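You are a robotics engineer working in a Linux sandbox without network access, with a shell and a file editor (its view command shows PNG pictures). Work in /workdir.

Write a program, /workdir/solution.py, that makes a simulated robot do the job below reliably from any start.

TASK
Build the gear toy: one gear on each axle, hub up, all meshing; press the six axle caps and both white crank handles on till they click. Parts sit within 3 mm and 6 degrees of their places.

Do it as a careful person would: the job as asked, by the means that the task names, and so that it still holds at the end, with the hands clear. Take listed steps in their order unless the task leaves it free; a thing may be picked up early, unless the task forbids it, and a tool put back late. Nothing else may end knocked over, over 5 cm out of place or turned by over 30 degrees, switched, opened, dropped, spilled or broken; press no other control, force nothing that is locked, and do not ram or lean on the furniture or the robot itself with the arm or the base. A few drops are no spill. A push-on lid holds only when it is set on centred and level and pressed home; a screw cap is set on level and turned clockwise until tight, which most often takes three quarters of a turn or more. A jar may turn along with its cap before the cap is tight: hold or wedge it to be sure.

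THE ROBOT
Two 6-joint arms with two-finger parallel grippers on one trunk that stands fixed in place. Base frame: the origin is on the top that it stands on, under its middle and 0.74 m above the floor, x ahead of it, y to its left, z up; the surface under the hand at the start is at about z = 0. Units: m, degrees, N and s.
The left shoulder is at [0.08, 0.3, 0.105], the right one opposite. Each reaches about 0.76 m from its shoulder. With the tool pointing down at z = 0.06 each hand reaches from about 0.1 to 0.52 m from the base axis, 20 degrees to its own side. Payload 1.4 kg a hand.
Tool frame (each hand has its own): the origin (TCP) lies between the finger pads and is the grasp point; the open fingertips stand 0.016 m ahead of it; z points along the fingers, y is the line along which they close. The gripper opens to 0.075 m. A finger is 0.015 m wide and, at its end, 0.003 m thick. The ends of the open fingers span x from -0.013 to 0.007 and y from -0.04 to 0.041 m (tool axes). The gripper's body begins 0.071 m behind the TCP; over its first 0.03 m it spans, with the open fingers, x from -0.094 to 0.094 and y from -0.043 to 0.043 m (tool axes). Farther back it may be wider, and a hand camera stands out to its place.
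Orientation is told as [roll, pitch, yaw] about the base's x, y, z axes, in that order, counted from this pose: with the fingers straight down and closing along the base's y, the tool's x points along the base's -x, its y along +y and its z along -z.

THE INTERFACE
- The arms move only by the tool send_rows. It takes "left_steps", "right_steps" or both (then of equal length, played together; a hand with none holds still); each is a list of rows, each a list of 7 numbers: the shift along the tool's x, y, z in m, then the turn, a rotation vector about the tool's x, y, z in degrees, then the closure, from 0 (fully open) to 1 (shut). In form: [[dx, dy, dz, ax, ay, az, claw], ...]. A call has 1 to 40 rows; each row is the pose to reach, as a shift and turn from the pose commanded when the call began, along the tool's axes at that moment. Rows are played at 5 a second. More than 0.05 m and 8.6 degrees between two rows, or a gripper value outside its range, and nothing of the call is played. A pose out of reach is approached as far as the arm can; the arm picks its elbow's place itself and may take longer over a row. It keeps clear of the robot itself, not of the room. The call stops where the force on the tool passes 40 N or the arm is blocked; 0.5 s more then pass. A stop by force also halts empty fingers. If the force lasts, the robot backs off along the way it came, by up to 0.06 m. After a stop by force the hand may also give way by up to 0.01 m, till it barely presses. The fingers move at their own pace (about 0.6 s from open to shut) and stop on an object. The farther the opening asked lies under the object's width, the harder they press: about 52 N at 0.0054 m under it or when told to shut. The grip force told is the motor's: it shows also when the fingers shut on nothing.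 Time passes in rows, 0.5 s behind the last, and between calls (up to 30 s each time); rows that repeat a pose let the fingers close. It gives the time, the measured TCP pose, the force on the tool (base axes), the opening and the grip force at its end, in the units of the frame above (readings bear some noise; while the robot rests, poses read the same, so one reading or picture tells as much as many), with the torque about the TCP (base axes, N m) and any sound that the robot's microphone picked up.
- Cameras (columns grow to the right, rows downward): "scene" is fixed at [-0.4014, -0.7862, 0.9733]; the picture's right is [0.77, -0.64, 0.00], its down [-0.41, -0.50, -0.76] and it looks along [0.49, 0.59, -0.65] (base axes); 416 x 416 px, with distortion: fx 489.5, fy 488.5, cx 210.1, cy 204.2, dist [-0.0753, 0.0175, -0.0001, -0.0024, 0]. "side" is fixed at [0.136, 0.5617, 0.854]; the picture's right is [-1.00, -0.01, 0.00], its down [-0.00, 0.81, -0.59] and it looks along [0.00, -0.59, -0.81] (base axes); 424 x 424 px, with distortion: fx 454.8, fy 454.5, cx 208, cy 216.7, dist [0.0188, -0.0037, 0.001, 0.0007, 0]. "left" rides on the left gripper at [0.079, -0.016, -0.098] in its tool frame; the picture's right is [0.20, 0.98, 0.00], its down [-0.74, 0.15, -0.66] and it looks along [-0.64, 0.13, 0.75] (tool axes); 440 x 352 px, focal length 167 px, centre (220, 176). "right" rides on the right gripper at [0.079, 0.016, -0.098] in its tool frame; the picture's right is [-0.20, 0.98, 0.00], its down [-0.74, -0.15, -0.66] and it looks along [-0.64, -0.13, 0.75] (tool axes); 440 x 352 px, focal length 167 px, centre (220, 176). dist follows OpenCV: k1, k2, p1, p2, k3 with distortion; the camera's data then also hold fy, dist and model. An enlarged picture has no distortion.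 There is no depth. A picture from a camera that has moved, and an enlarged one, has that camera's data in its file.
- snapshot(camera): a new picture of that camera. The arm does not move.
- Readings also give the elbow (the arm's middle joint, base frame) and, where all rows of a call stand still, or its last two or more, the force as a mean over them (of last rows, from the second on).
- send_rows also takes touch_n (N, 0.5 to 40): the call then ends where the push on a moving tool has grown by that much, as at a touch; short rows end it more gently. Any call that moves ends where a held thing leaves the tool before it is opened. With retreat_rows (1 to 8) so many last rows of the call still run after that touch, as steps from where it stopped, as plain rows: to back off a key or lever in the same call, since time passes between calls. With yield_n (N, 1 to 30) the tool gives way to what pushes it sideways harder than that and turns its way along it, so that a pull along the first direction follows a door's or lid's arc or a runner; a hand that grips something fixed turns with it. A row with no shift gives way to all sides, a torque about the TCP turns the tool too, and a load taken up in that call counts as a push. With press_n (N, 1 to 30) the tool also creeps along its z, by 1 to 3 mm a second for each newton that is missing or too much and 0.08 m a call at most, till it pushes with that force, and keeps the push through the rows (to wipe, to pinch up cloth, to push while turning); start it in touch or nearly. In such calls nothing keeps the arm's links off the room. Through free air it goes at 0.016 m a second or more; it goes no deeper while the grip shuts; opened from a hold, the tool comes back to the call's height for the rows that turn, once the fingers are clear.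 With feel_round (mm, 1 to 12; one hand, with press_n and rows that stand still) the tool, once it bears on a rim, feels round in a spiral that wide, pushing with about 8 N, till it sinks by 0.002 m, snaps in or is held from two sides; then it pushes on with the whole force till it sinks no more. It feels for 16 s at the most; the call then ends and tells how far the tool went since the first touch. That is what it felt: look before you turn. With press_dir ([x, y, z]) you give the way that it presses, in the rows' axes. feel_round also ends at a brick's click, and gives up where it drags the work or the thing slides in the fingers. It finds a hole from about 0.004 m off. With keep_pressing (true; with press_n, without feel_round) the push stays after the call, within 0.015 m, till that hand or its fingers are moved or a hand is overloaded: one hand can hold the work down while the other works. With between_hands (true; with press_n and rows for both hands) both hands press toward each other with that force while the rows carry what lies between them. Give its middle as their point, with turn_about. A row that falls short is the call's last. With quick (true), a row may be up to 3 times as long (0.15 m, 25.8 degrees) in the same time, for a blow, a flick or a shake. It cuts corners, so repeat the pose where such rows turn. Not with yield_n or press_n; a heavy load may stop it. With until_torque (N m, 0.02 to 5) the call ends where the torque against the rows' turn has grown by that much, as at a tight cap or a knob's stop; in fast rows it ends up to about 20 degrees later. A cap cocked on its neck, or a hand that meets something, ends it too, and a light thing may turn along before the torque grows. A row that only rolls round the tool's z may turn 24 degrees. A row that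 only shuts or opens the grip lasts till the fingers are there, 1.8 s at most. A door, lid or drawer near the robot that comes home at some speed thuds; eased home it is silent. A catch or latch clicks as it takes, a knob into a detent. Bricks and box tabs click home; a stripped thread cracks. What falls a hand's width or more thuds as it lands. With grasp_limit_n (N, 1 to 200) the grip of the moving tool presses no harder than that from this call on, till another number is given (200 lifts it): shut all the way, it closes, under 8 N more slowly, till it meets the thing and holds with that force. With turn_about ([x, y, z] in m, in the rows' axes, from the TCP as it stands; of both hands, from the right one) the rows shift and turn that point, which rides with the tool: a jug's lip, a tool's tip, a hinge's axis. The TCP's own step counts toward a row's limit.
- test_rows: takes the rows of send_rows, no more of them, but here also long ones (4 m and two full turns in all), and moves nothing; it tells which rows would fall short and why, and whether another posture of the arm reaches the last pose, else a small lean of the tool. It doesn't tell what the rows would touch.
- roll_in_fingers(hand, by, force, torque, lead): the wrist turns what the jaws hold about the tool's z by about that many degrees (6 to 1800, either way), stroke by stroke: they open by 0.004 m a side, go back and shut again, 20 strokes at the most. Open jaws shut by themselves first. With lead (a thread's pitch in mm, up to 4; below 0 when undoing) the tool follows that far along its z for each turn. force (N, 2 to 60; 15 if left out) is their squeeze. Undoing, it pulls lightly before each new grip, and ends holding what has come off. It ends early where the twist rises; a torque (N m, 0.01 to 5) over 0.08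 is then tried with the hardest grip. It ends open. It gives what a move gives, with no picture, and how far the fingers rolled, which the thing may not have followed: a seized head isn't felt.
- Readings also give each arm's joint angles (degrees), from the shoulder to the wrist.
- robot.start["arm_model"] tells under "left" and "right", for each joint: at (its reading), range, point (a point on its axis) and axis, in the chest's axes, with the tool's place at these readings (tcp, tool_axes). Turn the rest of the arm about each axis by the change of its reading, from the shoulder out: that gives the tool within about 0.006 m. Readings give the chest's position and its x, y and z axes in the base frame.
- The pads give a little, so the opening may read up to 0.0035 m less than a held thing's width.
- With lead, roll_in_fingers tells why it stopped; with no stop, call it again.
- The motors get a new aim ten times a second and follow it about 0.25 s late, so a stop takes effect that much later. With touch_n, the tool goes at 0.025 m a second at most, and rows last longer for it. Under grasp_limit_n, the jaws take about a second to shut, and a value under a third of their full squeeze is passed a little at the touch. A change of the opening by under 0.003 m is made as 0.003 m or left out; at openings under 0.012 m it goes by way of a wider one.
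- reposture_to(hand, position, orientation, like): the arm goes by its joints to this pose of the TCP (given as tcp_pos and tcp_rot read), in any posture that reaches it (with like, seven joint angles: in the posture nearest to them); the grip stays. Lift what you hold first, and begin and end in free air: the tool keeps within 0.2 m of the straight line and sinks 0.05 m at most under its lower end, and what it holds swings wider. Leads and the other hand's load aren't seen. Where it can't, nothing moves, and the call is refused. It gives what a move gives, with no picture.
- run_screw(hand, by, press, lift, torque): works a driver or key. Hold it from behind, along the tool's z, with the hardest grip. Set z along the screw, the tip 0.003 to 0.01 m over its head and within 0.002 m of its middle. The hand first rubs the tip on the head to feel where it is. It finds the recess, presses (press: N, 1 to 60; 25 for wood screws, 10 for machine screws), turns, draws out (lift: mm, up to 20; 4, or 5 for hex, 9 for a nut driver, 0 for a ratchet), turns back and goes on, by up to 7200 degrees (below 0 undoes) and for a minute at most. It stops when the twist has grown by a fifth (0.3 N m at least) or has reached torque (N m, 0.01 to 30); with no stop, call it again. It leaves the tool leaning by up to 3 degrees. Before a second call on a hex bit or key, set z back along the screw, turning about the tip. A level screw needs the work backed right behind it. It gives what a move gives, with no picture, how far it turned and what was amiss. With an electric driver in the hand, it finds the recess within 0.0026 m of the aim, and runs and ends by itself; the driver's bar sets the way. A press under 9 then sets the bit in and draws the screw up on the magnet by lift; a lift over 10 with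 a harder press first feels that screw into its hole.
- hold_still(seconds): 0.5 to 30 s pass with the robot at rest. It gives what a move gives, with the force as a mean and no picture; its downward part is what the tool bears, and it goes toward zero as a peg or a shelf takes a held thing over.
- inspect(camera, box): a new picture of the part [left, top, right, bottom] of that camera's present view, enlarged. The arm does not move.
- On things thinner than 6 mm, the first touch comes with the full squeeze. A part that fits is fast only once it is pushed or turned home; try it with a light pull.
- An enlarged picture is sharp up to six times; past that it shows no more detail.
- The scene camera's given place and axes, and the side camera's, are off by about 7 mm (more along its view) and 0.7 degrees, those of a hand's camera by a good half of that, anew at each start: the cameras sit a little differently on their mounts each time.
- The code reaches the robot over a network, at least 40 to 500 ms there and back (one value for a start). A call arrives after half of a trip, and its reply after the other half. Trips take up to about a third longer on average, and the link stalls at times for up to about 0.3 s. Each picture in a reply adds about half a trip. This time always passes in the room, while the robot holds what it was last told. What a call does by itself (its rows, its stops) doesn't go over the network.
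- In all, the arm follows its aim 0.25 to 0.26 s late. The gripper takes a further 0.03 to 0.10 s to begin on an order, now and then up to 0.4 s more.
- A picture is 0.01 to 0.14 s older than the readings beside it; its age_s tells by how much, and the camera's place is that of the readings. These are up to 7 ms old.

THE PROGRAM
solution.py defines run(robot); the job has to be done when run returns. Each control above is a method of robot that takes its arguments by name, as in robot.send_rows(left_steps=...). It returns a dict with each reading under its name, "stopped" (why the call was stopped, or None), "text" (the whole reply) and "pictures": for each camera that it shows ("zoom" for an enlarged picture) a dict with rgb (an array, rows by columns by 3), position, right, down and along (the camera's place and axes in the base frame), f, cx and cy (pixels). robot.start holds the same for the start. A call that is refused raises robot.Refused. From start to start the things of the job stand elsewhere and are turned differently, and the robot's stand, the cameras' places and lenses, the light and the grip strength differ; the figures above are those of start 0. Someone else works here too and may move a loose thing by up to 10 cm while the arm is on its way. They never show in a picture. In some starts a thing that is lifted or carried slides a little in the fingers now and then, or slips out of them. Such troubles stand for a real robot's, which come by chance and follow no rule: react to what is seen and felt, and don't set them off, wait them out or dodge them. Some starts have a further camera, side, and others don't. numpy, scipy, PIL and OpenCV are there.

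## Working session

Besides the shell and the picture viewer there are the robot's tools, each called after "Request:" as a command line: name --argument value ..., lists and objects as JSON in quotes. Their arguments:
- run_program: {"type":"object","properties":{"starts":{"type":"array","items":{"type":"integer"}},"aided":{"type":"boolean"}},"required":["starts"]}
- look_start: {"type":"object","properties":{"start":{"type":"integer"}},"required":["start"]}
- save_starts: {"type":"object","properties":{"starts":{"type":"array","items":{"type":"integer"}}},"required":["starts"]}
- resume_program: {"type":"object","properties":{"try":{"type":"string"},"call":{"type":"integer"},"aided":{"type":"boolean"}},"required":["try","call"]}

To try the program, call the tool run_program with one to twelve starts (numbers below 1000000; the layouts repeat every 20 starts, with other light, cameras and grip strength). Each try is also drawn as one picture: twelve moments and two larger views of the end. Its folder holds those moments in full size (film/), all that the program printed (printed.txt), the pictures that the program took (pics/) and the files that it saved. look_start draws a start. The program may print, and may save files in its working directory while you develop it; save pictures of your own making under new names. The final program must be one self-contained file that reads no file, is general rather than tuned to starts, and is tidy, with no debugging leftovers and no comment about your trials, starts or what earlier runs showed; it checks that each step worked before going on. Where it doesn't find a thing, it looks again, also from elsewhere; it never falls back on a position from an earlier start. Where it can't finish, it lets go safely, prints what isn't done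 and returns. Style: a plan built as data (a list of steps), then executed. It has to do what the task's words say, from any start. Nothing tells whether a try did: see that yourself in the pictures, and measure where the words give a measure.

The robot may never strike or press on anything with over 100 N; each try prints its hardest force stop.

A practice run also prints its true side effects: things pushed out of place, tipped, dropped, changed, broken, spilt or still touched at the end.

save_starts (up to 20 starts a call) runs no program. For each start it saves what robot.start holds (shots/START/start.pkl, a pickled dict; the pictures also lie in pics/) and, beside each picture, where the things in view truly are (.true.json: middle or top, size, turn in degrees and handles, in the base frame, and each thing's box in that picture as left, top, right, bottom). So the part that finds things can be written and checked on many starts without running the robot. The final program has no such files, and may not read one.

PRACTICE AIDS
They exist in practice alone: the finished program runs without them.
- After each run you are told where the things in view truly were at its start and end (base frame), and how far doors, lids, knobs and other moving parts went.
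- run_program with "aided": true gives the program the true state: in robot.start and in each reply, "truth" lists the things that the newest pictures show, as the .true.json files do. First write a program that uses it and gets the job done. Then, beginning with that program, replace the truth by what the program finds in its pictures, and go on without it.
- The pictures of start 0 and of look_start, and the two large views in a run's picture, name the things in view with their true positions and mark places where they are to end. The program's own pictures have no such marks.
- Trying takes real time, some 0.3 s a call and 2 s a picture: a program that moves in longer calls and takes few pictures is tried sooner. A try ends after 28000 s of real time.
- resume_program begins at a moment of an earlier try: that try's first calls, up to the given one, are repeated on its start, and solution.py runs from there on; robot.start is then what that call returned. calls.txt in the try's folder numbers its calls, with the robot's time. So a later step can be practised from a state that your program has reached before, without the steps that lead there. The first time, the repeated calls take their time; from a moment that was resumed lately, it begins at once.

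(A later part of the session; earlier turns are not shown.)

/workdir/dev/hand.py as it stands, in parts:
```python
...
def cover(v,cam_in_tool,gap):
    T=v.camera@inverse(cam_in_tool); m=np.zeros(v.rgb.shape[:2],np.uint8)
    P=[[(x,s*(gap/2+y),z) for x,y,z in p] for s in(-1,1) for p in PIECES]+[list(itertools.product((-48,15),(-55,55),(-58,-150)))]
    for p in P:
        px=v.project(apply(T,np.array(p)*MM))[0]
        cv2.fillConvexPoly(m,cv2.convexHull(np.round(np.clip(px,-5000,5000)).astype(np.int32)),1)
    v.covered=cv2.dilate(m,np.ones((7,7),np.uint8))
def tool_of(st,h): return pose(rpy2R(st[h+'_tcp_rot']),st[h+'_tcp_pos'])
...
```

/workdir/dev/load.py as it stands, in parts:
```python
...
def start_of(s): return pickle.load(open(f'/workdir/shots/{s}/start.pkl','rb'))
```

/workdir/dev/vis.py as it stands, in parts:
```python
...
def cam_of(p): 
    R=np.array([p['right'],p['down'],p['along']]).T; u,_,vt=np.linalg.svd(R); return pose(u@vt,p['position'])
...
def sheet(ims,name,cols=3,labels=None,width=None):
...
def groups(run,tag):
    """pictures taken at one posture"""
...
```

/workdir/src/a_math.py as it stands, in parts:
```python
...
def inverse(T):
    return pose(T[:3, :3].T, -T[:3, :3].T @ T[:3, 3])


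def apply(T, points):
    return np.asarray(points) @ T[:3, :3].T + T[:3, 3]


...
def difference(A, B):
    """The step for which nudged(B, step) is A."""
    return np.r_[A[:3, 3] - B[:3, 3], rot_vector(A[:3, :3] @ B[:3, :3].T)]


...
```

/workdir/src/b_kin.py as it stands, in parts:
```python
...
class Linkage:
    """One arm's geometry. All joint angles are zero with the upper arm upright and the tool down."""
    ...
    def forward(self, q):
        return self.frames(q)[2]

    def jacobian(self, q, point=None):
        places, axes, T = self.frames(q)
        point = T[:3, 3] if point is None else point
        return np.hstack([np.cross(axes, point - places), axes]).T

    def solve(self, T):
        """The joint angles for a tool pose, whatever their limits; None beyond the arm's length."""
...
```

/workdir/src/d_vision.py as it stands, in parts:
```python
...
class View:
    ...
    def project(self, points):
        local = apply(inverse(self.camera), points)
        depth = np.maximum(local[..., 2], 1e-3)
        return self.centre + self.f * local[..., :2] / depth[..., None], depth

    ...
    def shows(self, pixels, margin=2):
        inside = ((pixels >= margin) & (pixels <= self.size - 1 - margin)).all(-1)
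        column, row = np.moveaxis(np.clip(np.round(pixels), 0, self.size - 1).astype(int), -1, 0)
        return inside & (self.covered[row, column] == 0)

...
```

```bash
cd /workdir/dev; cat > t11.py <<'E'
from hand import *
import sys
for run in ('005_start0',):
    log=pickle.load(open(f'/workdir/runs/{run}/log.pkl','rb')); st=log[0][2]; h='right'
    L=Linkage(st['arm_model'][h],np.array(st['chest position'])); pq=None;k=0
    for n,kw,r,x in log:
        if n=='send_rows' and h+'_steps' in kw:
            qc=L.solve(x['cmd'][h]); q=L.solve(tool_of(r,h))
            if pq is not None and (x['tag']=='step' or 18<k<34): print((x['tag'] or '')[:1].ljust(1),'dcmd',' '.join('%6.2f'%v for v in (qc-pc)/DEG),'| dq',' '.join('%6.2f'%v for v in (q-pq)/DEG),'| c-q',' '.join('%5.2f'%v for v in (qc-q)/DEG))
            pq,pc=q,qc; k+=1
E
python t11.py
```

```text
  dcmd   5.31  -4.67  -3.55  14.26  -8.71  -6.45 | dq   5.00  -5.23  -1.19  12.78  -7.82  -5.61 | c-q  0.69 -1.31 -1.70  1.64 -0.62 -0.53
  dcmd -18.21  16.03 -18.19  11.71  28.58 -28.40 | dq -17.62  14.79 -19.07  12.68  27.23 -28.57 | c-q  0.11 -0.07 -0.82  0.67  0.73 -0.35
  dcmd   5.98 -12.09  24.21 -20.21 -17.91  -7.80 | dq   5.52 -10.77  23.51 -19.89 -16.79  -7.84 | c-q  0.56 -1.40 -0.12  0.35 -0.40 -0.32
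  dcmd  16.81  19.39 -26.66   6.91   1.31  70.51 | dq  16.64  17.69 -25.19   6.06   0.59  69.86 | c-q  0.74  0.31 -1.60  1.19  0.33  0.33
  dcmd -12.18 -37.66  38.94 -18.63  -8.64 -102.35 | dq -11.67 -36.19  37.62 -17.89  -7.97 -101.31 | c-q  0.22 -1.17 -0.27  0.45 -0.34 -0.71
  dcmd  -6.48  23.05 -18.65  22.93  19.08  18.16 | dq  -6.86  22.01 -17.55  22.15  18.38  17.44 | c-q  0.60 -0.13 -1.37  1.23  0.36  0.01
  dcmd   6.38  11.48 -12.68  -7.12  -9.35  12.16 | dq   6.09  11.58 -12.97  -6.29  -8.52  11.71 | c-q  0.89 -0.23 -1.08  0.40 -0.46  0.46
  dcmd  -9.27 -22.54  29.24 -19.33  12.79 -26.38 | dq  -8.13 -21.51  28.35 -19.42  11.24 -25.92 | c-q -0.25 -1.26 -0.20  0.49  1.08 -0.00
  dcmd  15.57  18.71 -25.14  24.93 -18.19  31.49 | dq  14.31  17.60 -24.06  24.28 -16.27  31.31 | c-q  1.01 -0.14 -1.28  1.14 -0.84  0.18
  dcmd -17.15 -11.95  10.27 -14.73  15.26  14.66 | dq -16.32 -11.01   9.50 -14.19  13.44  14.60 | c-q  0.19 -1.08 -0.52  0.60  0.98  0.24
  dcmd -42.59 -18.74   9.30  19.57 -10.98   7.79 | dq -41.83 -19.55   9.55  18.83 -10.18   7.03 | c-q -0.57 -0.27 -0.77  1.34  0.17  1.00
  dcmd  39.10  24.29  -9.69 -11.54   1.18 -44.43 | dq  38.01  23.82  -9.20 -10.40   0.84 -42.87 | c-q  0.52  0.20 -1.26  0.20  0.51 -0.56
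  dcmd  15.96   5.64  -7.08  -6.62  -1.18  44.43 | dq  15.63   5.97  -7.16  -6.94  -0.26  43.61 | c-q  0.85 -0.13 -1.18  0.52 -0.41  0.26
s dcmd  -0.10   0.17  -0.23   0.05   0.03   0.09 | dq   0.05   0.02  -0.08   0.05  -0.01  -0.04 | c-q  0.71  0.02 -1.33  0.52 -0.36  0.39
s dcmd  -0.10   0.17  -0.23   0.05   0.03   0.09 | dq   0.02   0.18  -0.16  -0.01   0.03   0.08 | c-q  0.59  0.02 -1.40  0.58 -0.36  0.41
s dcmd  -0.10   0.17  -0.23   0.06   0.03   0.09 | dq  -0.12   0.04  -0.06   0.02  -0.03   0.21 | c-q  0.62  0.15 -1.57  0.62 -0.29  0.29
s dcmd  -0.10   0.17  -0.23   0.06   0.03   0.09 | dq  -0.02   0.21  -0.19  -0.02   0.01   0.02 | c-q  0.54  0.11 -1.61  0.70 -0.27  0.37
s dcmd  -0.10   0.18  -0.23   0.06   0.03   0.09 | dq  -0.05   0.30  -0.48  -0.02  -0.05   0.14 | c-q  0.50 -0.02 -1.36  0.78 -0.19  0.31
s dcmd  -0.10   0.18  -0.23   0.06   0.03   0.09 | dq  -0.01   0.19  -0.23   0.04   0.00   0.01 | c-q  0.41 -0.04 -1.36  0.79 -0.15  0.39
s dcmd   0.10  -0.18   0.23  -0.06  -0.03  -0.09 | dq   0.04  -0.08   0.14  -0.26  -0.01  -0.04 | c-q  0.46 -0.13 -1.27  1.00 -0.17  0.34
s dcmd   0.10  -0.18   0.23  -0.06  -0.03  -0.09 | dq   0.09   0.00  -0.00   0.00   0.00   0.01 | c-q  0.47 -0.31 -1.03  0.94 -0.21  0.24
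s dcmd   0.10  -0.17   0.23  -0.06  -0.03  -0.09 | dq   0.06   0.04  -0.07   0.03  -0.02  -0.05 | c-q  0.51 -0.52 -0.73  0.85 -0.22  0.21
s dcmd   0.10  -0.17   0.23  -0.06  -0.03  -0.09 | dq   0.01  -0.02   0.02  -0.01  -0.00  -0.01 | c-q  0.59 -0.67 -0.52  0.80 -0.25  0.12
s dcmd   0.10  -0.17   0.23  -0.05  -0.03  -0.09 | dq   0.02   0.06  -0.07   0.11   0.03   0.08 | c-q  0.67 -0.91 -0.22  0.63 -0.32 -0.05
s dcmd   0.10  -0.17   0.23  -0.05  -0.03  -0.09 | dq   0.03  -0.03   0.19  -0.05  -0.01  -0.03 | c-q  0.74 -1.05 -0.18  0.63 -0.34 -0.11
s dcmd   0.10  -0.17   0.23  -0.05  -0.03  -0.09 | dq   0.11  -0.12   0.67  -0.15  -0.00  -0.01 | c-q  0.73 -1.10 -0.63  0.73 -0.37 -0.19
s dcmd   0.10  -0.17   0.22  -0.05  -0.03  -0.09 | dq   0.00   0.00   0.00   0.00   0.00   0.00 | c-q  0.82 -1.27 -0.40  0.68 -0.40 -0.28
s dcmd   0.10  -0.17   0.22  -0.05  -0.03  -0.09 | dq   0.23  -0.05   0.08   0.17  -0.04  -0.12 | c-q  0.69 -1.39 -0.27  0.46 -0.39 -0.25
s dcmd   0.10  -0.17   0.22  -0.05  -0.03  -0.09 | dq  -0.04  -0.21   0.41  -0.20   0.04   0.13 | c-q  0.83 -1.36 -0.46  0.61 -0.47 -0.48
s dcmd   0.10  -0.17   0.22  -0.05  -0.03  -0.09 | dq   0.21  -0.21   0.12   0.09  -0.04  -0.10 | c-q  0.72 -1.31 -0.36  0.47 -0.47 -0.47
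s dcmd   0.10  -0.17   0.22  -0.05  -0.03  -0.09 | dq   0.00   0.00   0.00   0.00   0.00   0.00 | c-q  0.82 -1.48 -0.14  0.42 -0.50 -0.56
s dcmd  -0.59   1.03  -1.34   0.31   0.20   0.56 | dq  -0.24  -0.06  -0.34  -0.09   0.01   0.03 | c-q  0.46 -0.39 -1.13  0.82 -0.31 -0.03
s dcmd   0.12   0.14  -0.19   0.04  -0.04  -0.11 | dq   0.07   0.09  -0.09   0.00   0.01   0.03 | c-q  0.51 -0.33 -1.23  0.86 -0.36 -0.18
s dcmd   0.12   0.14  -0.19   0.05  -0.04  -0.11 | dq   0.00  -0.00  -0.02   0.02   0.00   0.00 | c-q  0.63 -0.19 -1.40  0.88 -0.40 -0.29
s dcmd   0.12   0.15  -0.19   0.05  -0.04  -0.11 | dq   0.13   0.01  -0.04   0.03  -0.01  -0.03 | c-q  0.62 -0.05 -1.55  0.90 -0.43 -0.37
s dcmd   0.12   0.15  -0.19   0.05  -0.04  -0.11 | dq   0.05  -0.09   0.13  -0.14  -0.02  -0.05 | c-q  0.68  0.18 -1.87  1.09 -0.46 -0.43
s dcmd   0.12   0.15  -0.19   0.05  -0.04  -0.11 | dq   0.02   0.10  -0.28   0.08  -0.01  -0.02 | c-q  0.77  0.22 -1.78  1.06 -0.49 -0.51
s dcmd   0.12   0.15  -0.19   0.05  -0.04  -0.11 | dq   0.19   0.04  -0.05   0.01  -0.03  -0.09 | c-q  0.69  0.33 -1.93  1.10 -0.50 -0.53
s dcmd  -0.12  -0.15   0.19  -0.05   0.04   0.11 | dq  -0.04   0.00  -0.03   0.02  -0.02  -0.06 | c-q  0.62  0.18 -1.71  1.03 -0.44 -0.37
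s dcmd  -0.12  -0.15   0.19  -0.05   0.04   0.11 | dq  -0.12  -0.00  -0.06   0.07   0.04   0.11 | c-q  0.62  0.04 -1.45  0.91 -0.44 -0.37
s dcmd  -0.12  -0.15   0.19  -0.05   0.04   0.11 | dq  -0.07   0.03  -0.03   0.01  -0.01  -0.03 | c-q  0.58 -0.13 -1.22  0.86 -0.39 -0.23
s dcmd  -0.12  -0.15   0.19  -0.05   0.04   0.11 | dq  -0.10  -0.08   0.12  -0.14   0.00   0.00 | c-q  0.56 -0.20 -1.15  0.95 -0.35 -0.13
s dcmd  -0.12  -0.14   0.19  -0.05   0.04   0.11 | dq   0.00   0.00   0.00   0.00   0.00   0.00 | c-q  0.45 -0.35 -0.96  0.91 -0.31 -0.02
s dcmd  -0.12  -0.14   0.19  -0.04   0.04   0.11 | dq   0.00   0.00   0.00   0.00   0.00   0.00 | c-q  0.33 -0.49 -0.77  0.86 -0.27  0.09
s dcmd  -0.12  -0.14   0.19  -0.04   0.04   0.11 | dq  -0.10  -0.00  -0.02   0.02   0.03   0.09 | c-q  0.31 -0.63 -0.57  0.80 -0.26  0.11
s dcmd  -0.12  -0.14   0.19  -0.04   0.04   0.11 | dq  -0.13  -0.01   0.02  -0.00   0.01   0.03 | c-q  0.32 -0.76 -0.40  0.76 -0.23  0.20
s dcmd  -0.12  -0.14   0.19  -0.04   0.04   0.11 | dq  -0.10   0.02   0.44  -0.06  -0.00  -0.00 | c-q  0.30 -0.92 -0.65  0.77 -0.19  0.31
s dcmd  -0.12  -0.14   0.19  -0.04   0.04   0.11 | dq  -0.18   0.01   0.00  -0.02   0.06   0.17 | c-q  0.36 -1.08 -0.47  0.75 -0.21  0.25
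s dcmd  -0.12  -0.14   0.18  -0.04   0.04   0.11 | dq  -0.01  -0.03   0.36  -0.03   0.00   0.01 | c-q  0.26 -1.19 -0.64  0.73 -0.17  0.35
s dcmd  -0.12  -0.14   0.18  -0.04   0.04   0.11 | dq  -0.23  -0.01  -0.01   0.02  -0.03   0.22 | c-q  0.36 -1.32 -0.45  0.67 -0.10  0.24
s dcmd   0.71   0.86  -1.11   0.26  -0.24  -0.67 | dq   0.38   0.05  -0.07   0.02  -0.06  -0.17 | c-q  0.70 -0.52 -1.49  0.91 -0.29 -0.26
s dcmd   0.00  -0.01  -0.22   0.23   0.00   0.00 | dq  -0.00  -0.09   0.14  -0.14   0.00   0.00 | c-q  0.70 -0.43 -1.85  1.28 -0.29 -0.26
s dcmd   0.00  -0.00  -0.22   0.23   0.00   0.00 | dq   0.08   0.08  -0.57   0.09   0.01   0.02 | c-q  0.61 -0.51 -1.51  1.42 -0.30 -0.27
s dcmd   0.00  -0.00  -0.22   0.23   0.00   0.00 | dq  -0.02  -0.03   0.02   0.01   0.01   0.02 | c-q  0.64 -0.49 -1.74  1.63 -0.30 -0.29
s dcmd   0.00  -0.00  -0.22   0.23   0.00   0.00 | dq  -0.03  -0.04  -0.17   0.31   0.01   0.03 | c-q  0.67 -0.45 -1.80  1.55 -0.31 -0.32
s dcmd   0.00  -0.00  -0.22   0.23   0.00   0.00 | dq   0.07   0.05  -0.49   0.33  -0.02  -0.06 | c-q  0.60 -0.50 -1.54  1.44 -0.29 -0.26
s dcmd   0.00  -0.00  -0.23   0.23   0.00   0.00 | dq  -0.03  -0.05  -0.25   0.21   0.01   0.03 | c-q  0.63 -0.45 -1.51  1.46 -0.30 -0.29
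s dcmd   0.00   0.00   0.23  -0.23   0.00   0.00 | dq   0.00   0.00   0.00   0.00   0.00   0.00 | c-q  0.63 -0.45 -1.29  1.23 -0.30 -0.29
s dcmd   0.00   0.00   0.22  -0.23   0.00   0.00 | dq  -0.01   0.02  -0.04   0.03   0.00   0.01 | c-q  0.64 -0.46 -1.02  0.98 -0.31 -0.30
s dcmd   0.00   0.00   0.22  -0.23   0.00   0.00 | dq   0.00   0.00   0.02  -0.02   0.00   0.00 | c-q  0.64 -0.46 -0.81  0.78 -0.31 -0.30
s dcmd   0.00   0.00   0.22  -0.23   0.00   0.00 | dq   0.00   0.00   0.00   0.00   0.00   0.00 | c-q  0.64 -0.46 -0.59  0.55 -0.31 -0.30
s dcmd   0.00   0.00   0.22  -0.23   0.00   0.00 | dq   0.00   0.00   0.00   0.00   0.00   0.00 | c-q  0.64 -0.45 -0.37  0.32 -0.31 -0.30
s dcmd   0.00   0.01   0.22  -0.23   0.00   0.00 | dq   0.01   0.00   0.10  -0.21  -0.00  -0.01 | c-q  0.64 -0.45 -0.25  0.30 -0.30 -0.29
s dcmd   0.00   0.01   0.22  -0.23   0.00   0.00 | dq   0.01   0.09   0.05  -0.34  -0.00  -0.01 | c-q  0.63 -0.53 -0.08  0.42 -0.30 -0.28
s dcmd   0.00   0.01   0.22  -0.23   0.00   0.00 | dq  -0.07  -0.01   0.25  -0.14  -0.01  -0.03 | c-q  0.70 -0.51 -0.12  0.33 -0.29 -0.25
s dcmd   0.00   0.01   0.22  -0.22   0.00   0.00 | dq   0.03  -0.05   0.15  -0.20   0.02   0.06 | c-q  0.67 -0.46 -0.05  0.31 -0.31 -0.32
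s dcmd   0.00   0.01   0.22  -0.22   0.00   0.00 | dq   0.01  -0.01   0.46  -0.25  -0.00  -0.01 | c-q  0.66 -0.44 -0.30  0.33 -0.31 -0.31
s dcmd   0.00   0.01   0.21  -0.22   0.00   0.00 | dq   0.01   0.02   0.40  -0.22  -0.00  -0.01 | c-q  0.65 -0.45 -0.48  0.32 -0.31 -0.31
s dcmd   0.00   0.01   0.21  -0.22   0.00   0.00 | dq   0.02   0.08  -0.07  -0.11  -0.01  -0.02 | c-q  0.63 -0.52 -0.20  0.21 -0.30 -0.28
s dcmd   0.00  -0.05  -1.30   1.35   0.00   0.00 | dq  -0.05  -0.03  -0.31   0.54   0.01   0.04 | c-q  0.67 -0.54 -1.19  1.02 -0.31 -0.33
```

```bash
cd /workdir/dev; cat > t11.py <<'E'
from hand import *
import sys
for run in ('005_start0',):
    log=pickle.load(open(f'/workdir/runs/{run}/log.pkl','rb')); st=log[0][2]; h='right'
    L=Linkage(st['arm_model'][h],np.array(st['chest position'])); pq=None;k=0; E=[];C=[]
    for n,kw,r,x in log:
        if n=='send_rows' and h+'_steps' in kw:
            T=tool_of(r,h); qc=L.solve(x['cmd'][h]); q=L.solve(T); qj=(np.array(r[h+'_joint angles'])[list(L.MOVING)]*DEG-L.ZERO)*L.signs
            e=difference(T,L.forward(qj))/np.r_[[MM]*3,[DEG]*3]; E.append(e)
            if x['tag']=='step' and k<22: k+=1; print(r[h+'_tcp_pos'],r[h+'_tcp_rot'],r[h+'_joint angles'],e.round(2))
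        if n=='inspect' and kw['camera']==h:
            p=r['pictures']['zoom']; C.append(difference(inverse(tool_of(x['state'],h))@cam_of(p),np.eye(4)))
    print(np.std(E,0),np.mean(E,0)); C=np.array(C)/np.r_[[MM]*3,[DEG]*3]; print(C.std(0)); print(p['position'],p['right'])
E
python t11.py
```

```text
[0.3604, -0.055, 0.1037] [0.5, -19.2, 38.7] [39.0, 17.2, 0.0, 89.3, 54.3, 89.6, 0.3] [ 0.08  0.19  0.05 -0.   -0.    0.02]
[0.3609, -0.0544, 0.1034] [0.5, -19.2, 38.8] [39.0, 17.4, 0.0, 89.1, 54.3, 89.6, 0.3] [-0.11  0.24  0.02 -0.   -0.    0.12]
[0.3617, -0.0551, 0.1034] [0.4, -19.2, 38.9] [38.9, 17.4, 0.0, 89.1, 54.2, 89.6, 0.0] [-0.21 -0.02 -0.04 -0.06  0.08  0.  ]
[0.3625, -0.0546, 0.103] [0.4, -19.2, 38.9] [38.9, 17.7, 0.0, 88.9, 54.2, 89.6, 0.0] [-0.09 -0.07  0.48  0.    0.    0.  ]
[0.3646, -0.0537, 0.1035] [0.3, -19.4, 39.0] [38.8, 17.9, 0.0, 88.4, 54.2, 89.6, -0.2] [-0.23  0.1  -0.26 -0.09  0.06 -0.02]
[0.3653, -0.0532, 0.1034] [0.3, -19.4, 39.0] [38.8, 18.1, 0.0, 88.2, 54.2, 89.6, -0.2] [-0.21  0.05 -0.07 -0.09  0.06 -0.02]
[0.3655, -0.0527, 0.1034] [0.3, -19.6, 39.0] [38.9, 18.1, 0.0, 88.2, 54.1, 89.6, -0.2] [ 0.09 -0.25 -0.14 -0.02 -0.02 -0.12]
[0.3651, -0.0522, 0.1034] [0.3, -19.6, 39.1] [39.0, 18.1, 0.0, 88.2, 54.1, 89.6, -0.1] [ 0.17 -0.34 -0.14 -0.05 -0.04 -0.03]
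[0.365, -0.0518, 0.1035] [0.3, -19.6, 39.1] [39.0, 18.1, 0.0, 88.2, 54.1, 89.6, -0.1] [ 0.07  0.06 -0.04 -0.05 -0.04 -0.03]
[0.3649, -0.0518, 0.1035] [0.3, -19.6, 39.1] [39.0, 18.1, 0.0, 88.2, 54.1, 89.6, -0.1] [-0.03  0.06 -0.04 -0.05 -0.04 -0.03]
[0.3647, -0.0518, 0.1034] [0.3, -19.5, 39.2] [39.0, 18.1, 0.0, 88.3, 54.1, 89.6, -0.1] [ 0.11  0.34  0.37 -0.05 -0.04  0.07]
[0.3641, -0.052, 0.1027] [0.3, -19.4, 39.2] [39.1, 18.1, 0.0, 88.4, 54.1, 89.6, -0.1] [ 0.29 -0.12  0.17 -0.05 -0.04 -0.03]
[0.3618, -0.0529, 0.1002] [0.3, -19.0, 39.3] [39.2, 18.1, 0.0, 88.9, 54.0, 89.6, -0.1] [-0.18 -0.41  0.13 -0.05 -0.04 -0.03]
[0.3618, -0.0529, 0.1002] [0.3, -19.0, 39.3] [39.2, 18.1, 0.0, 88.9, 54.0, 89.6, -0.1] [-0.18 -0.41  0.13 -0.05 -0.04 -0.03]
[0.36, -0.0524, 0.1] [0.3, -18.8, 39.4] [39.4, 17.9, 0.0, 89.2, 54.1, 89.7, -0.1] [ 0.05  0.37  0.22  0.02  0.02 -0.09]
[0.3594, -0.0532, 0.0994] [0.3, -18.8, 39.5] [39.4, 17.8, 0.0, 89.5, 54.0, 89.7, -0.1] [ 0.16  0.15  0.42  0.09 -0.06  0.01]
[0.3578, -0.0527, 0.1001] [0.3, -18.8, 39.6] [39.6, 17.5, 0.0, 89.7, 54.0, 89.7, 0.0] [0.14 0.1  0.19 0.   0.   0.  ]
[0.3578, -0.0527, 0.1001] [0.3, -18.8, 39.6] [39.6, 17.5, 0.0, 89.7, 54.0, 89.7, 0.0] [0.14 0.1  0.19 0.   0.   0.  ]
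[0.3603, -0.0527, 0.1023] [0.3, -19.3, 39.4] [39.3, 17.5, 0.0, 89.3, 54.0, 89.6, -0.1] [ 0.1   0.37  0.38  0.02 -0.12 -0.03]
[0.3603, -0.0521, 0.1022] [0.3, -19.3, 39.5] [39.4, 17.5, 0.0, 89.2, 54.0, 89.7, -0.1] [ 0.    0.39 -0.22  0.03  0.02  0.01]
[0.3603, -0.0521, 0.1023] [0.3, -19.3, 39.5] [39.4, 17.5, 0.0, 89.2, 54.0, 89.7, -0.1] [ 0.    0.39 -0.12  0.03  0.02  0.01]
[0.3598, -0.0514, 0.1024] [0.3, -19.3, 39.6] [39.5, 17.5, 0.0, 89.2, 53.9, 89.7, -0.1] [-0.39  0.3  -0.09 -0.04  0.1   0.01]
[0.1859 0.2261 0.2298 0.0467 0.0553 0.0497] [-0.0289  0.0831  0.1705 -0.0057 -0.0112 -0.0037]
[0.1735 0.5074 0.2024 0.0589 0.0555 0.0288]
[ 0.2635 -0.1453  0.1981] [-0.2082  0.9343  0.2891]
```

```bash
cd /workdir/dev; cat > /tmp/s.py <<'E'
from hand import *
ims=[]
for run in ('005_start0','005_start3'):
  g=groups(run,'grip')[0]
  T=tool_of(g['state'],'right')
  for v in g['views']:
    im=cv2.resize(v.rgb,None,fx=2,fy=2,interpolation=cv2.INTER_CUBIC)
    im=(255*(im/255.)**.6).astype('u1')
    for ax,c in zip(np.eye(3),((255,0,0),(0,255,0),(0,0,255))):
        p=((v.project(apply(T,np.array([0*ax,ax*.03])))[0]+.5)*2).astype(int); cv2.line(im,tuple(p[0]),tuple(p[1]),c,1)
    ims.append(im)
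sheet(ims,'a',2)
E
python - < /tmp/s.py
```

```text
(no output)
```

View /workdir/view/a.png

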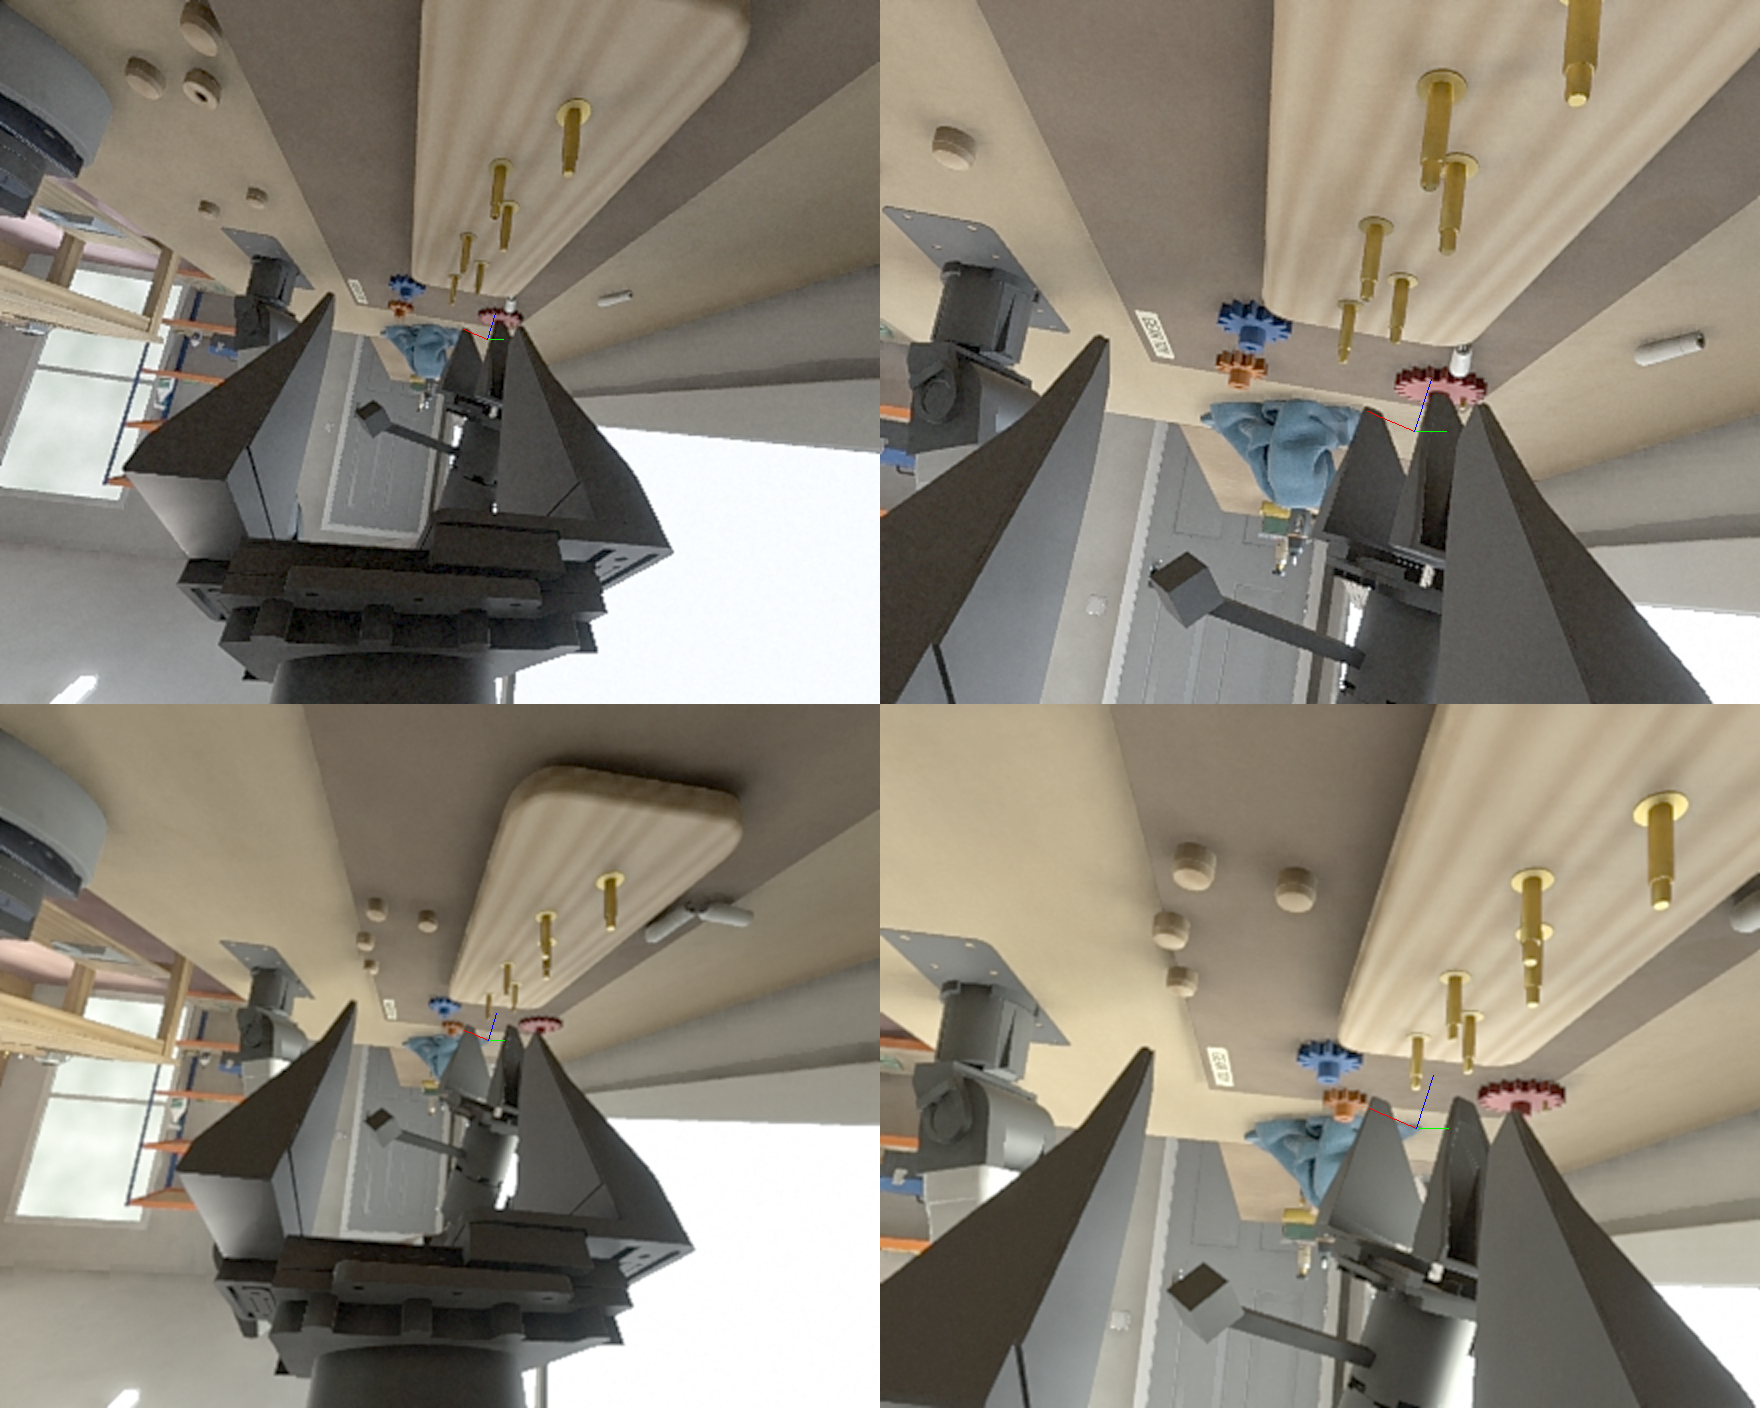

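```bash
cd /workdir/dev; cat > t12.py <<'E'
from hand import *
for run in ('005_start0','005_start15','005_start3'):
  log=pickle.load(open(f'/workdir/runs/{run}/log.pkl','rb')); st=log[0][2]
  for h in HANDS:
    L=Linkage(st['arm_model'][h],np.array(st['chest position'])); R=[];pq=None
    for n,kw,r,x in log:
        if n=='send_rows' and h+'_steps' in kw and 'out of reach' not in r['text']:
            T=tool_of(r,h); qc=L.solve(x['cmd'][h]); q=L.solve(T)
            tau=L.jacobian(q).T@np.r_[r[h+'_wrist_force'],r[h+'_wrist_torque']]
            if pq is not None: R.append((qc-q,tau,q,q-pq,x['tag']=='step'))
            pq=q
    e,t,q,dq,s=map(np.array,zip(*R))
    print(run,h,len(e))
    if h=='right':
        print('  K step',[ (round(np.polyfit(e[s,j],t[s,j],1)[0],1),round(np.polyfit(e[s,j],t[s,j],1)[1],2)) for j in range(6)])
    for j in range(6):
        m=~s&(np.abs(dq[:,j])>2*DEG); A=np.c_[np.ones(m.sum()),np.sign(dq[m,j])]; c=np.linalg.lstsq(A,t[m,j],rcond=None)[0]; c2=np.linalg.lstsq(A,e[m,j]/DEG,rcond=None)[0]
        k=np.polyfit(e[~s,j],t[~s,j],1)
        print('   j',j,'tau bias,fr',c.round(2),'sd %.2f'%(t[m,j]-A@c).std(),'| e bias,db',c2.round(2),'sd %.2f'%(e[m,j]/DEG-A@c2).std(),'| K %.0f'%k[0],'res %.2f'%(t[~s,j]-np.polyval(k,e[~s,j])).std())
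print(L.foot,L.links,L.limits/DEG)
E
python t12.py | sed 's/np.float64//g'
```

```text
005_start0 left 33
   j 0 tau bias,fr [-0.01 -0.09] sd 0.18 | e bias,db [0.48 0.23] sd 0.26 | K 2 res 0.18
   j 1 tau bias,fr [0.06 0.18] sd 0.20 | e bias,db [0.22 0.57] sd 0.30 | K 14 res 0.23
   j 2 tau bias,fr [ 0.13 -0.71] sd 0.24 | e bias,db [-0.93  0.68] sd 0.44 | K -34 res 0.49
   j 3 tau bias,fr [0.14 0.23] sd 0.47 | e bias,db [0.53 0.48] sd 0.41 | K 17 res 0.46
   j 4 tau bias,fr [-0.   -0.04] sd 0.08 | e bias,db [-0.37  0.35] sd 0.21 | K -10 res 0.10
   j 5 tau bias,fr [ 0.01 -0.04] sd 0.06 | e bias,db [0.04 0.47] sd 0.24 | K -4 res 0.05
005_start0 right 86
  K step [((-25.5), (0.26)), ((27.5), (0.28)), ((-64.0), (-0.98)), ((47.2), (-0.6)), ((8.2), (0.06)), ((-5.5), (-0.02))]
   j 0 tau bias,fr [ 0.02 -0.13] sd 0.17 | e bias,db [0.39 0.28] sd 0.32 | K -10 res 0.18
   j 1 tau bias,fr [0.05 0.26] sd 0.20 | e bias,db [-0.56  0.57] sd 0.32 | K 16 res 0.26
   j 2 tau bias,fr [-0.01 -0.85] sd 0.36 | e bias,db [-0.56  0.49] sd 0.41 | K -51 res 0.61
   j 3 tau bias,fr [0.16 0.15] sd 0.56 | e bias,db [0.66 0.38] sd 0.29 | K 17 res 0.55
   j 4 tau bias,fr [-0.02  0.01] sd 0.11 | e bias,db [0.   0.42] sd 0.32 | K -0 res 0.11
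   j 5 tau bias,fr [ 0.01 -0.03] sd 0.07 | e bias,db [-0.07  0.37] sd 0.29 | K -2 res 0.06
005_start15 left 30
   j 0 tau bias,fr [-0.07 -0.06] sd 0.26 | e bias,db [-0.09  0.25] sd 0.17 | K -5 res 0.22
   j 1 tau bias,fr [0.08 0.39] sd 0.35 | e bias,db [0.27 0.62] sd 0.46 | K 31 res 0.28
   j 2 tau bias,fr [ 0.07 -0.92] sd 0.77 | e bias,db [-0.58  0.44] sd 0.66 | K -68 res 0.66
   j 3 tau bias,fr [0.18 0.34] sd 0.75 | e bias,db [0.61 0.41] sd 0.34 | K 50 res 0.61
   j 4 tau bias,fr [-0.03 -0.01] sd 0.11 | e bias,db [-0.32  0.34] sd 0.22 | K -2 res 0.10
   j 5 tau bias,fr [ 0.01 -0.03] sd 0.11 | e bias,db [-0.21  0.51] sd 0.19 | K -2 res 0.10
005_start15 right 91
  K step [((-39.4), (-0.21)), ((27.6), (-0.12)), ((-60.0), (-0.95)), ((59.7), (-0.6)), ((9.6), (0.04)), ((-4.7), (0.0))]
   j 0 tau bias,fr [ 0.04 -0.13] sd 0.20 | e bias,db [-0.4   0.18] sd 0.25 | K -26 res 0.25
   j 1 tau bias,fr [0.02 0.35] sd 0.37 | e bias,db [0.5  0.79] sd 0.47 | K 14 res 0.42
   j 2 tau bias,fr [-0.05 -0.87] sd 0.53 | e bias,db [-1.3   0.72] sd 0.89 | K -19 res 0.86
   j 3 tau bias,fr [0.04 0.4 ] sd 0.62 | e bias,db [0.87 0.56] sd 0.48 | K 15 res 0.64
   j 4 tau bias,fr [ 0.01 -0.01] sd 0.11 | e bias,db [0.12 0.44] sd 0.16 | K -1 res 0.12
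   j 5 tau bias,fr [ 0.02 -0.01] sd 0.07 | e bias,db [-0.01  0.37] sd 0.17 | K -1 res 0.06
005_start3 left 29
   j 0 tau bias,fr [ 0.01 -0.15] sd 0.24 | e bias,db [0.11 0.15] sd 0.15 | K -21 res 0.24
   j 1 tau bias,fr [0.04 0.34] sd 0.25 | e bias,db [0.33 0.75] sd 0.59 | K 13 res 0.36
   j 2 tau bias,fr [ 0.09 -0.9 ] sd 0.36 | e bias,db [-1.    0.69] sd 0.97 | K -21 res 0.74
   j 3 tau bias,fr [0.12 0.15] sd 0.70 | e bias,db [0.72 0.33] sd 0.63 | K 13 res 0.66
   j 4 tau bias,fr [ 0.01 -0.  ] sd 0.12 | e bias,db [0.06 0.24] sd 0.21 | K -2 res 0.12
   j 5 tau bias,fr [ 0.04 -0.04] sd 0.07 | e bias,db [0.2  0.36] sd 0.18 | K -4 res 0.07
005_start3 right 90
  K step [((-31.7), (0.33)), ((29.7), (-0.04)), ((-69.0), (-1.1)), ((46.1), (-0.48)), ((9.5), (0.1)), ((-6.9), (0.04))]
   j 0 tau bias,fr [ 0.01 -0.12] sd 0.19 | e bias,db [0.27 0.16] sd 0.37 | K -1 res 0.23
   j 1 tau bias,fr [-0.01  0.2 ] sd 0.30 | e bias,db [0.35 0.5 ] sd 0.24 | K 16 res 0.28
   j 2 tau bias,fr [ 0.13 -0.74] sd 0.38 | e bias,db [-1.    0.63] sd 0.45 | K -42 res 0.54
   j 3 tau bias,fr [0.12 0.19] sd 0.49 | e bias,db [0.62 0.46] sd 0.31 | K 23 res 0.46
   j 4 tau bias,fr [0.03 0.01] sd 0.09 | e bias,db [-0.2   0.28] sd 0.30 | K -0 res 0.10
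   j 5 tau bias,fr [ 0.   -0.03] sd 0.06 | e bias,db [0.29 0.44] sd 0.25 | K -1 res 0.06
[ 0.0598 -0.3     0.064 ] [[ 0.02    0.      0.0409]
 [-0.      0.      0.264 ]
 [ 0.245   0.      0.06  ]
 [ 0.     -0.     -0.074 ]
 [ 0.      0.      0.    ]
 [-0.044  -0.     -0.1663]] [[-148.  173.]
 [ -88.  118.]
 [ -88.   85.]
 [-178.   -2.]
 [ -88.   88.]
 [-118.  118.]]
```

```bash
cd /workdir/dev; cat > t13.py <<'E'
from t7 import *
th,G0=pickle.load(open('/tmp/base1.pkl','rb')); G=[]
for run in ('005_start0','005_start15','005_start3'): G+=groups(run,'base')
A=np.array([[th[f'x{i}'],th[f'y{i}']] for i in range(6)])
def hsv(v,P):
    px=v.project(P)[0]; ok=v.shows(px); px=np.round(px[ok]).astype(int)
    return cv2.cvtColor(v.rgb[px[:,1],px[:,0]][None].astype(np.float32)/255,cv2.COLOR_RGB2HSV)[0] if ok.any() else np.zeros((0,3))
R={}
for g,o in zip(G,G0):
    g.update(o); v=g['views'][0]; v.camera=g['tool']@g['mount']; cover(v,g['mount'],75)
    for n,P in (('shaft',np.array([[*a,z] for a in A for z in (8,14,20)])),('washer',np.array([[a[0]+d,a[1]+e,1] for a in A for d,e in ((6,0),(-6,0),(0,6),(0,-6))])),('board',np.array([[x,y,0] for x in range(-140,141,20) for y in (-55,55)])),('mat',np.array([[x,y,-21] for x in range(-140,141,20) for y in (-110,)]))):
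        R.setdefault((g['run'],g['hand'],n),[]).append(hsv(v,apply(g['T'],P*MM)))
for k,v in R.items():
    v=np.vstack(v); print(k,*[np.percentile(v[:,i],[5,50,95]).round(2) for i in range(3)])
C={}
for s in range(20):
    d=start_of(s)
    for cam in ('left','right'):
        im=d['pictures'][cam]['rgb']
        for t in json.load(open(f'/workdir/shots/{s}/pics/000_{cam}.true.json'))['things']:
            if t['name'] in('toy gear','crank handle','axle cap'):
                b=t['box']; u,w=(b[0]+b[2])//2,(b[1]+b[3])//2
                if 3<w<150 and 3<u<437:
                    c=np.median(im[w-1:w+2,u-1:u+2].reshape(-1,3),0); C.setdefault((t['name'],round(t['size'][0]*500)*2),[]).append(cv2.cvtColor(c[None,None].astype(np.float32)/255,cv2.COLOR_RGB2HSV)[0,0])
for k in sorted(C):
    v=np.array(C[k]); v[:,0]=np.where(v[:,0]>330,v[:,0]-360,v[:,0]); print(k,len(v),*[np.percentile(v[:,i],[0,10,50,90,100]).round(2) for i in range(3)])
E
python t13.py
```

```text
('005_start0', 'right', 'shaft') [36.44 37.5  39.39] [0.67 0.81 0.86] [0.31 0.38 0.44]
('005_start0', 'right', 'washer') [35.1  39.55 45.43] [0.54 0.79 1.  ] [0.12 0.31 0.81]
('005_start0', 'right', 'board') [34.12 36.   38.4 ] [0.31 0.36 0.42] [0.41 0.53 0.64]
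('005_start0', 'right', 'mat') [30.   31.43 33.6 ] [0.31 0.35 0.37] [0.22 0.28 0.32]
('005_start0', 'left', 'shaft') [35.82 37.5  40.  ] [0.76 0.84 0.89] [0.26 0.3  0.34]
('005_start0', 'left', 'washer') [36.95 43.23 45.83] [0.42 0.6  0.92] [0.19 0.5  0.78]
('005_start0', 'left', 'board') [33.   35.38 38.46] [0.28 0.32 0.37] [0.4  0.48 0.57]
('005_start0', 'left', 'mat') [26.97 31.43 36.  ] [0.28 0.32 0.35] [0.23 0.25 0.28]
('005_start15', 'right', 'shaft') [36.2  38.1  40.31] [0.72 0.81 0.88] [0.24 0.31 0.36]
('005_start15', 'right', 'washer') [35.29 40.   47.76] [0.49 0.76 1.  ] [0.12 0.24 0.71]
('005_start15', 'right', 'board') [33.3  36.77 40.78] [0.25 0.32 0.37] [0.35 0.45 0.56]
('005_start15', 'right', 'mat') [25.19 31.5  37.35] [0.25 0.31 0.36] [0.18 0.25 0.43]
('005_start15', 'left', 'shaft') [35.4  36.99 38.68] [0.75 0.83 0.89] [0.24 0.29 0.36]
('005_start15', 'left', 'washer') [35.29 41.98 46.45] [0.48 0.63 0.87] [0.15 0.35 0.71]
('005_start15', 'left', 'board') [33.82 35.74 38.42] [0.29 0.34 0.39] [0.37 0.47 0.57]
('005_start15', 'left', 'mat') [30.   32.73 36.  ] [0.29 0.33 0.5 ] [0.17 0.24 0.38]
('005_start3', 'right', 'shaft') [37.11 38.57 41.65] [0.71 0.81 0.86] [0.33 0.39 0.47]
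('005_start3', 'right', 'washer') [36.94 42.25 47.44] [0.47 0.68 1.  ] [0.15 0.4  0.93]
('005_start3', 'right', 'board') [36.33 38.67 41.89] [0.28 0.33 0.39] [0.44 0.55 0.74]
('005_start3', 'right', 'mat') [31.43 35.09 38.57] [0.3  0.32 0.38] [0.22 0.28 0.46]
('005_start3', 'left', 'shaft') [36.71 37.69 40.35] [0.75 0.83 0.88] [0.3  0.36 0.44]
('005_start3', 'left', 'washer') [37.52 43.29 45.93] [0.47 0.59 0.87] [0.24 0.57 0.93]
('005_start3', 'left', 'board') [35.51 37.5  41.11] [0.31 0.35 0.39] [0.47 0.56 0.74]
('005_start3', 'left', 'mat') [32.31 35.17 36.98] [0.32 0.34 0.42] [0.2  0.32 0.46]Traceback (most recent call last):
  File "/workdir/dev/t13.py", line 22, in <module>
    b=t['box']; u,w=(b[0]+b[2])//2,(b[1]+b[3])//2
      ~^^^^^^^
KeyError: 'box'
```

```bash
cd /workdir/dev; sed -i "s/if t\['name'\] in('toy gear','crank handle','axle cap'):/if t['name'] in('toy gear','crank handle','axle cap') and 'box' in t:/" t13.py; python t13.py | tail -9
```

```text
('005_start3', 'left', 'mat') [32.31 35.17 36.98] [0.32 0.34 0.42] [0.2  0.32 0.46]
('axle cap', 20) 1 [35.42 35.42 35.42 35.42 35.42] [0.39 0.39 0.39 0.39 0.39] [0.83 0.83 0.83 0.83 0.83]
('crank handle', 14) 15 [ 49.09  49.65  60.    90.   187.5 ] [0.05 0.06 0.09 0.12 0.13] [0.38 0.42 0.54 0.71 0.77]
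('toy gear', 38) 11 [ 0.    0.   41.69 46.74 47.59] [0.61 0.69 0.85 1.   1.  ] [0.02 0.04 0.27 0.44 0.5 ]
('toy gear', 46) 14 [ 0.    6.73 23.16 25.25 25.6 ] [0.69 0.71 0.82 0.97 1.  ] [0.01 0.11 0.49 0.71 0.74]
('toy gear', 54) 13 [ 10.    70.35 217.18 219.26 240.  ] [0.11 0.31 0.6  0.8  1.  ] [0.05 0.14 0.32 0.51 0.53]
('toy gear', 62) 19 [-12.   261.55 272.5  283.37 285.  ] [0.33 0.36 0.43 0.49 0.5 ] [0.06 0.2  0.36 0.47 0.56]
('toy gear', 70) 8 [112.94 116.33 121.76 124.5  129.6 ] [0.4  0.43 0.48 0.53 0.54] [0.2  0.2  0.21 0.31 0.33]
('toy gear', 78) 10 [1.87 4.69 5.64 6.95 7.2 ] [0.72 0.73 0.82 0.86 0.91] [0.21 0.23 0.26 0.36 0.54]
```

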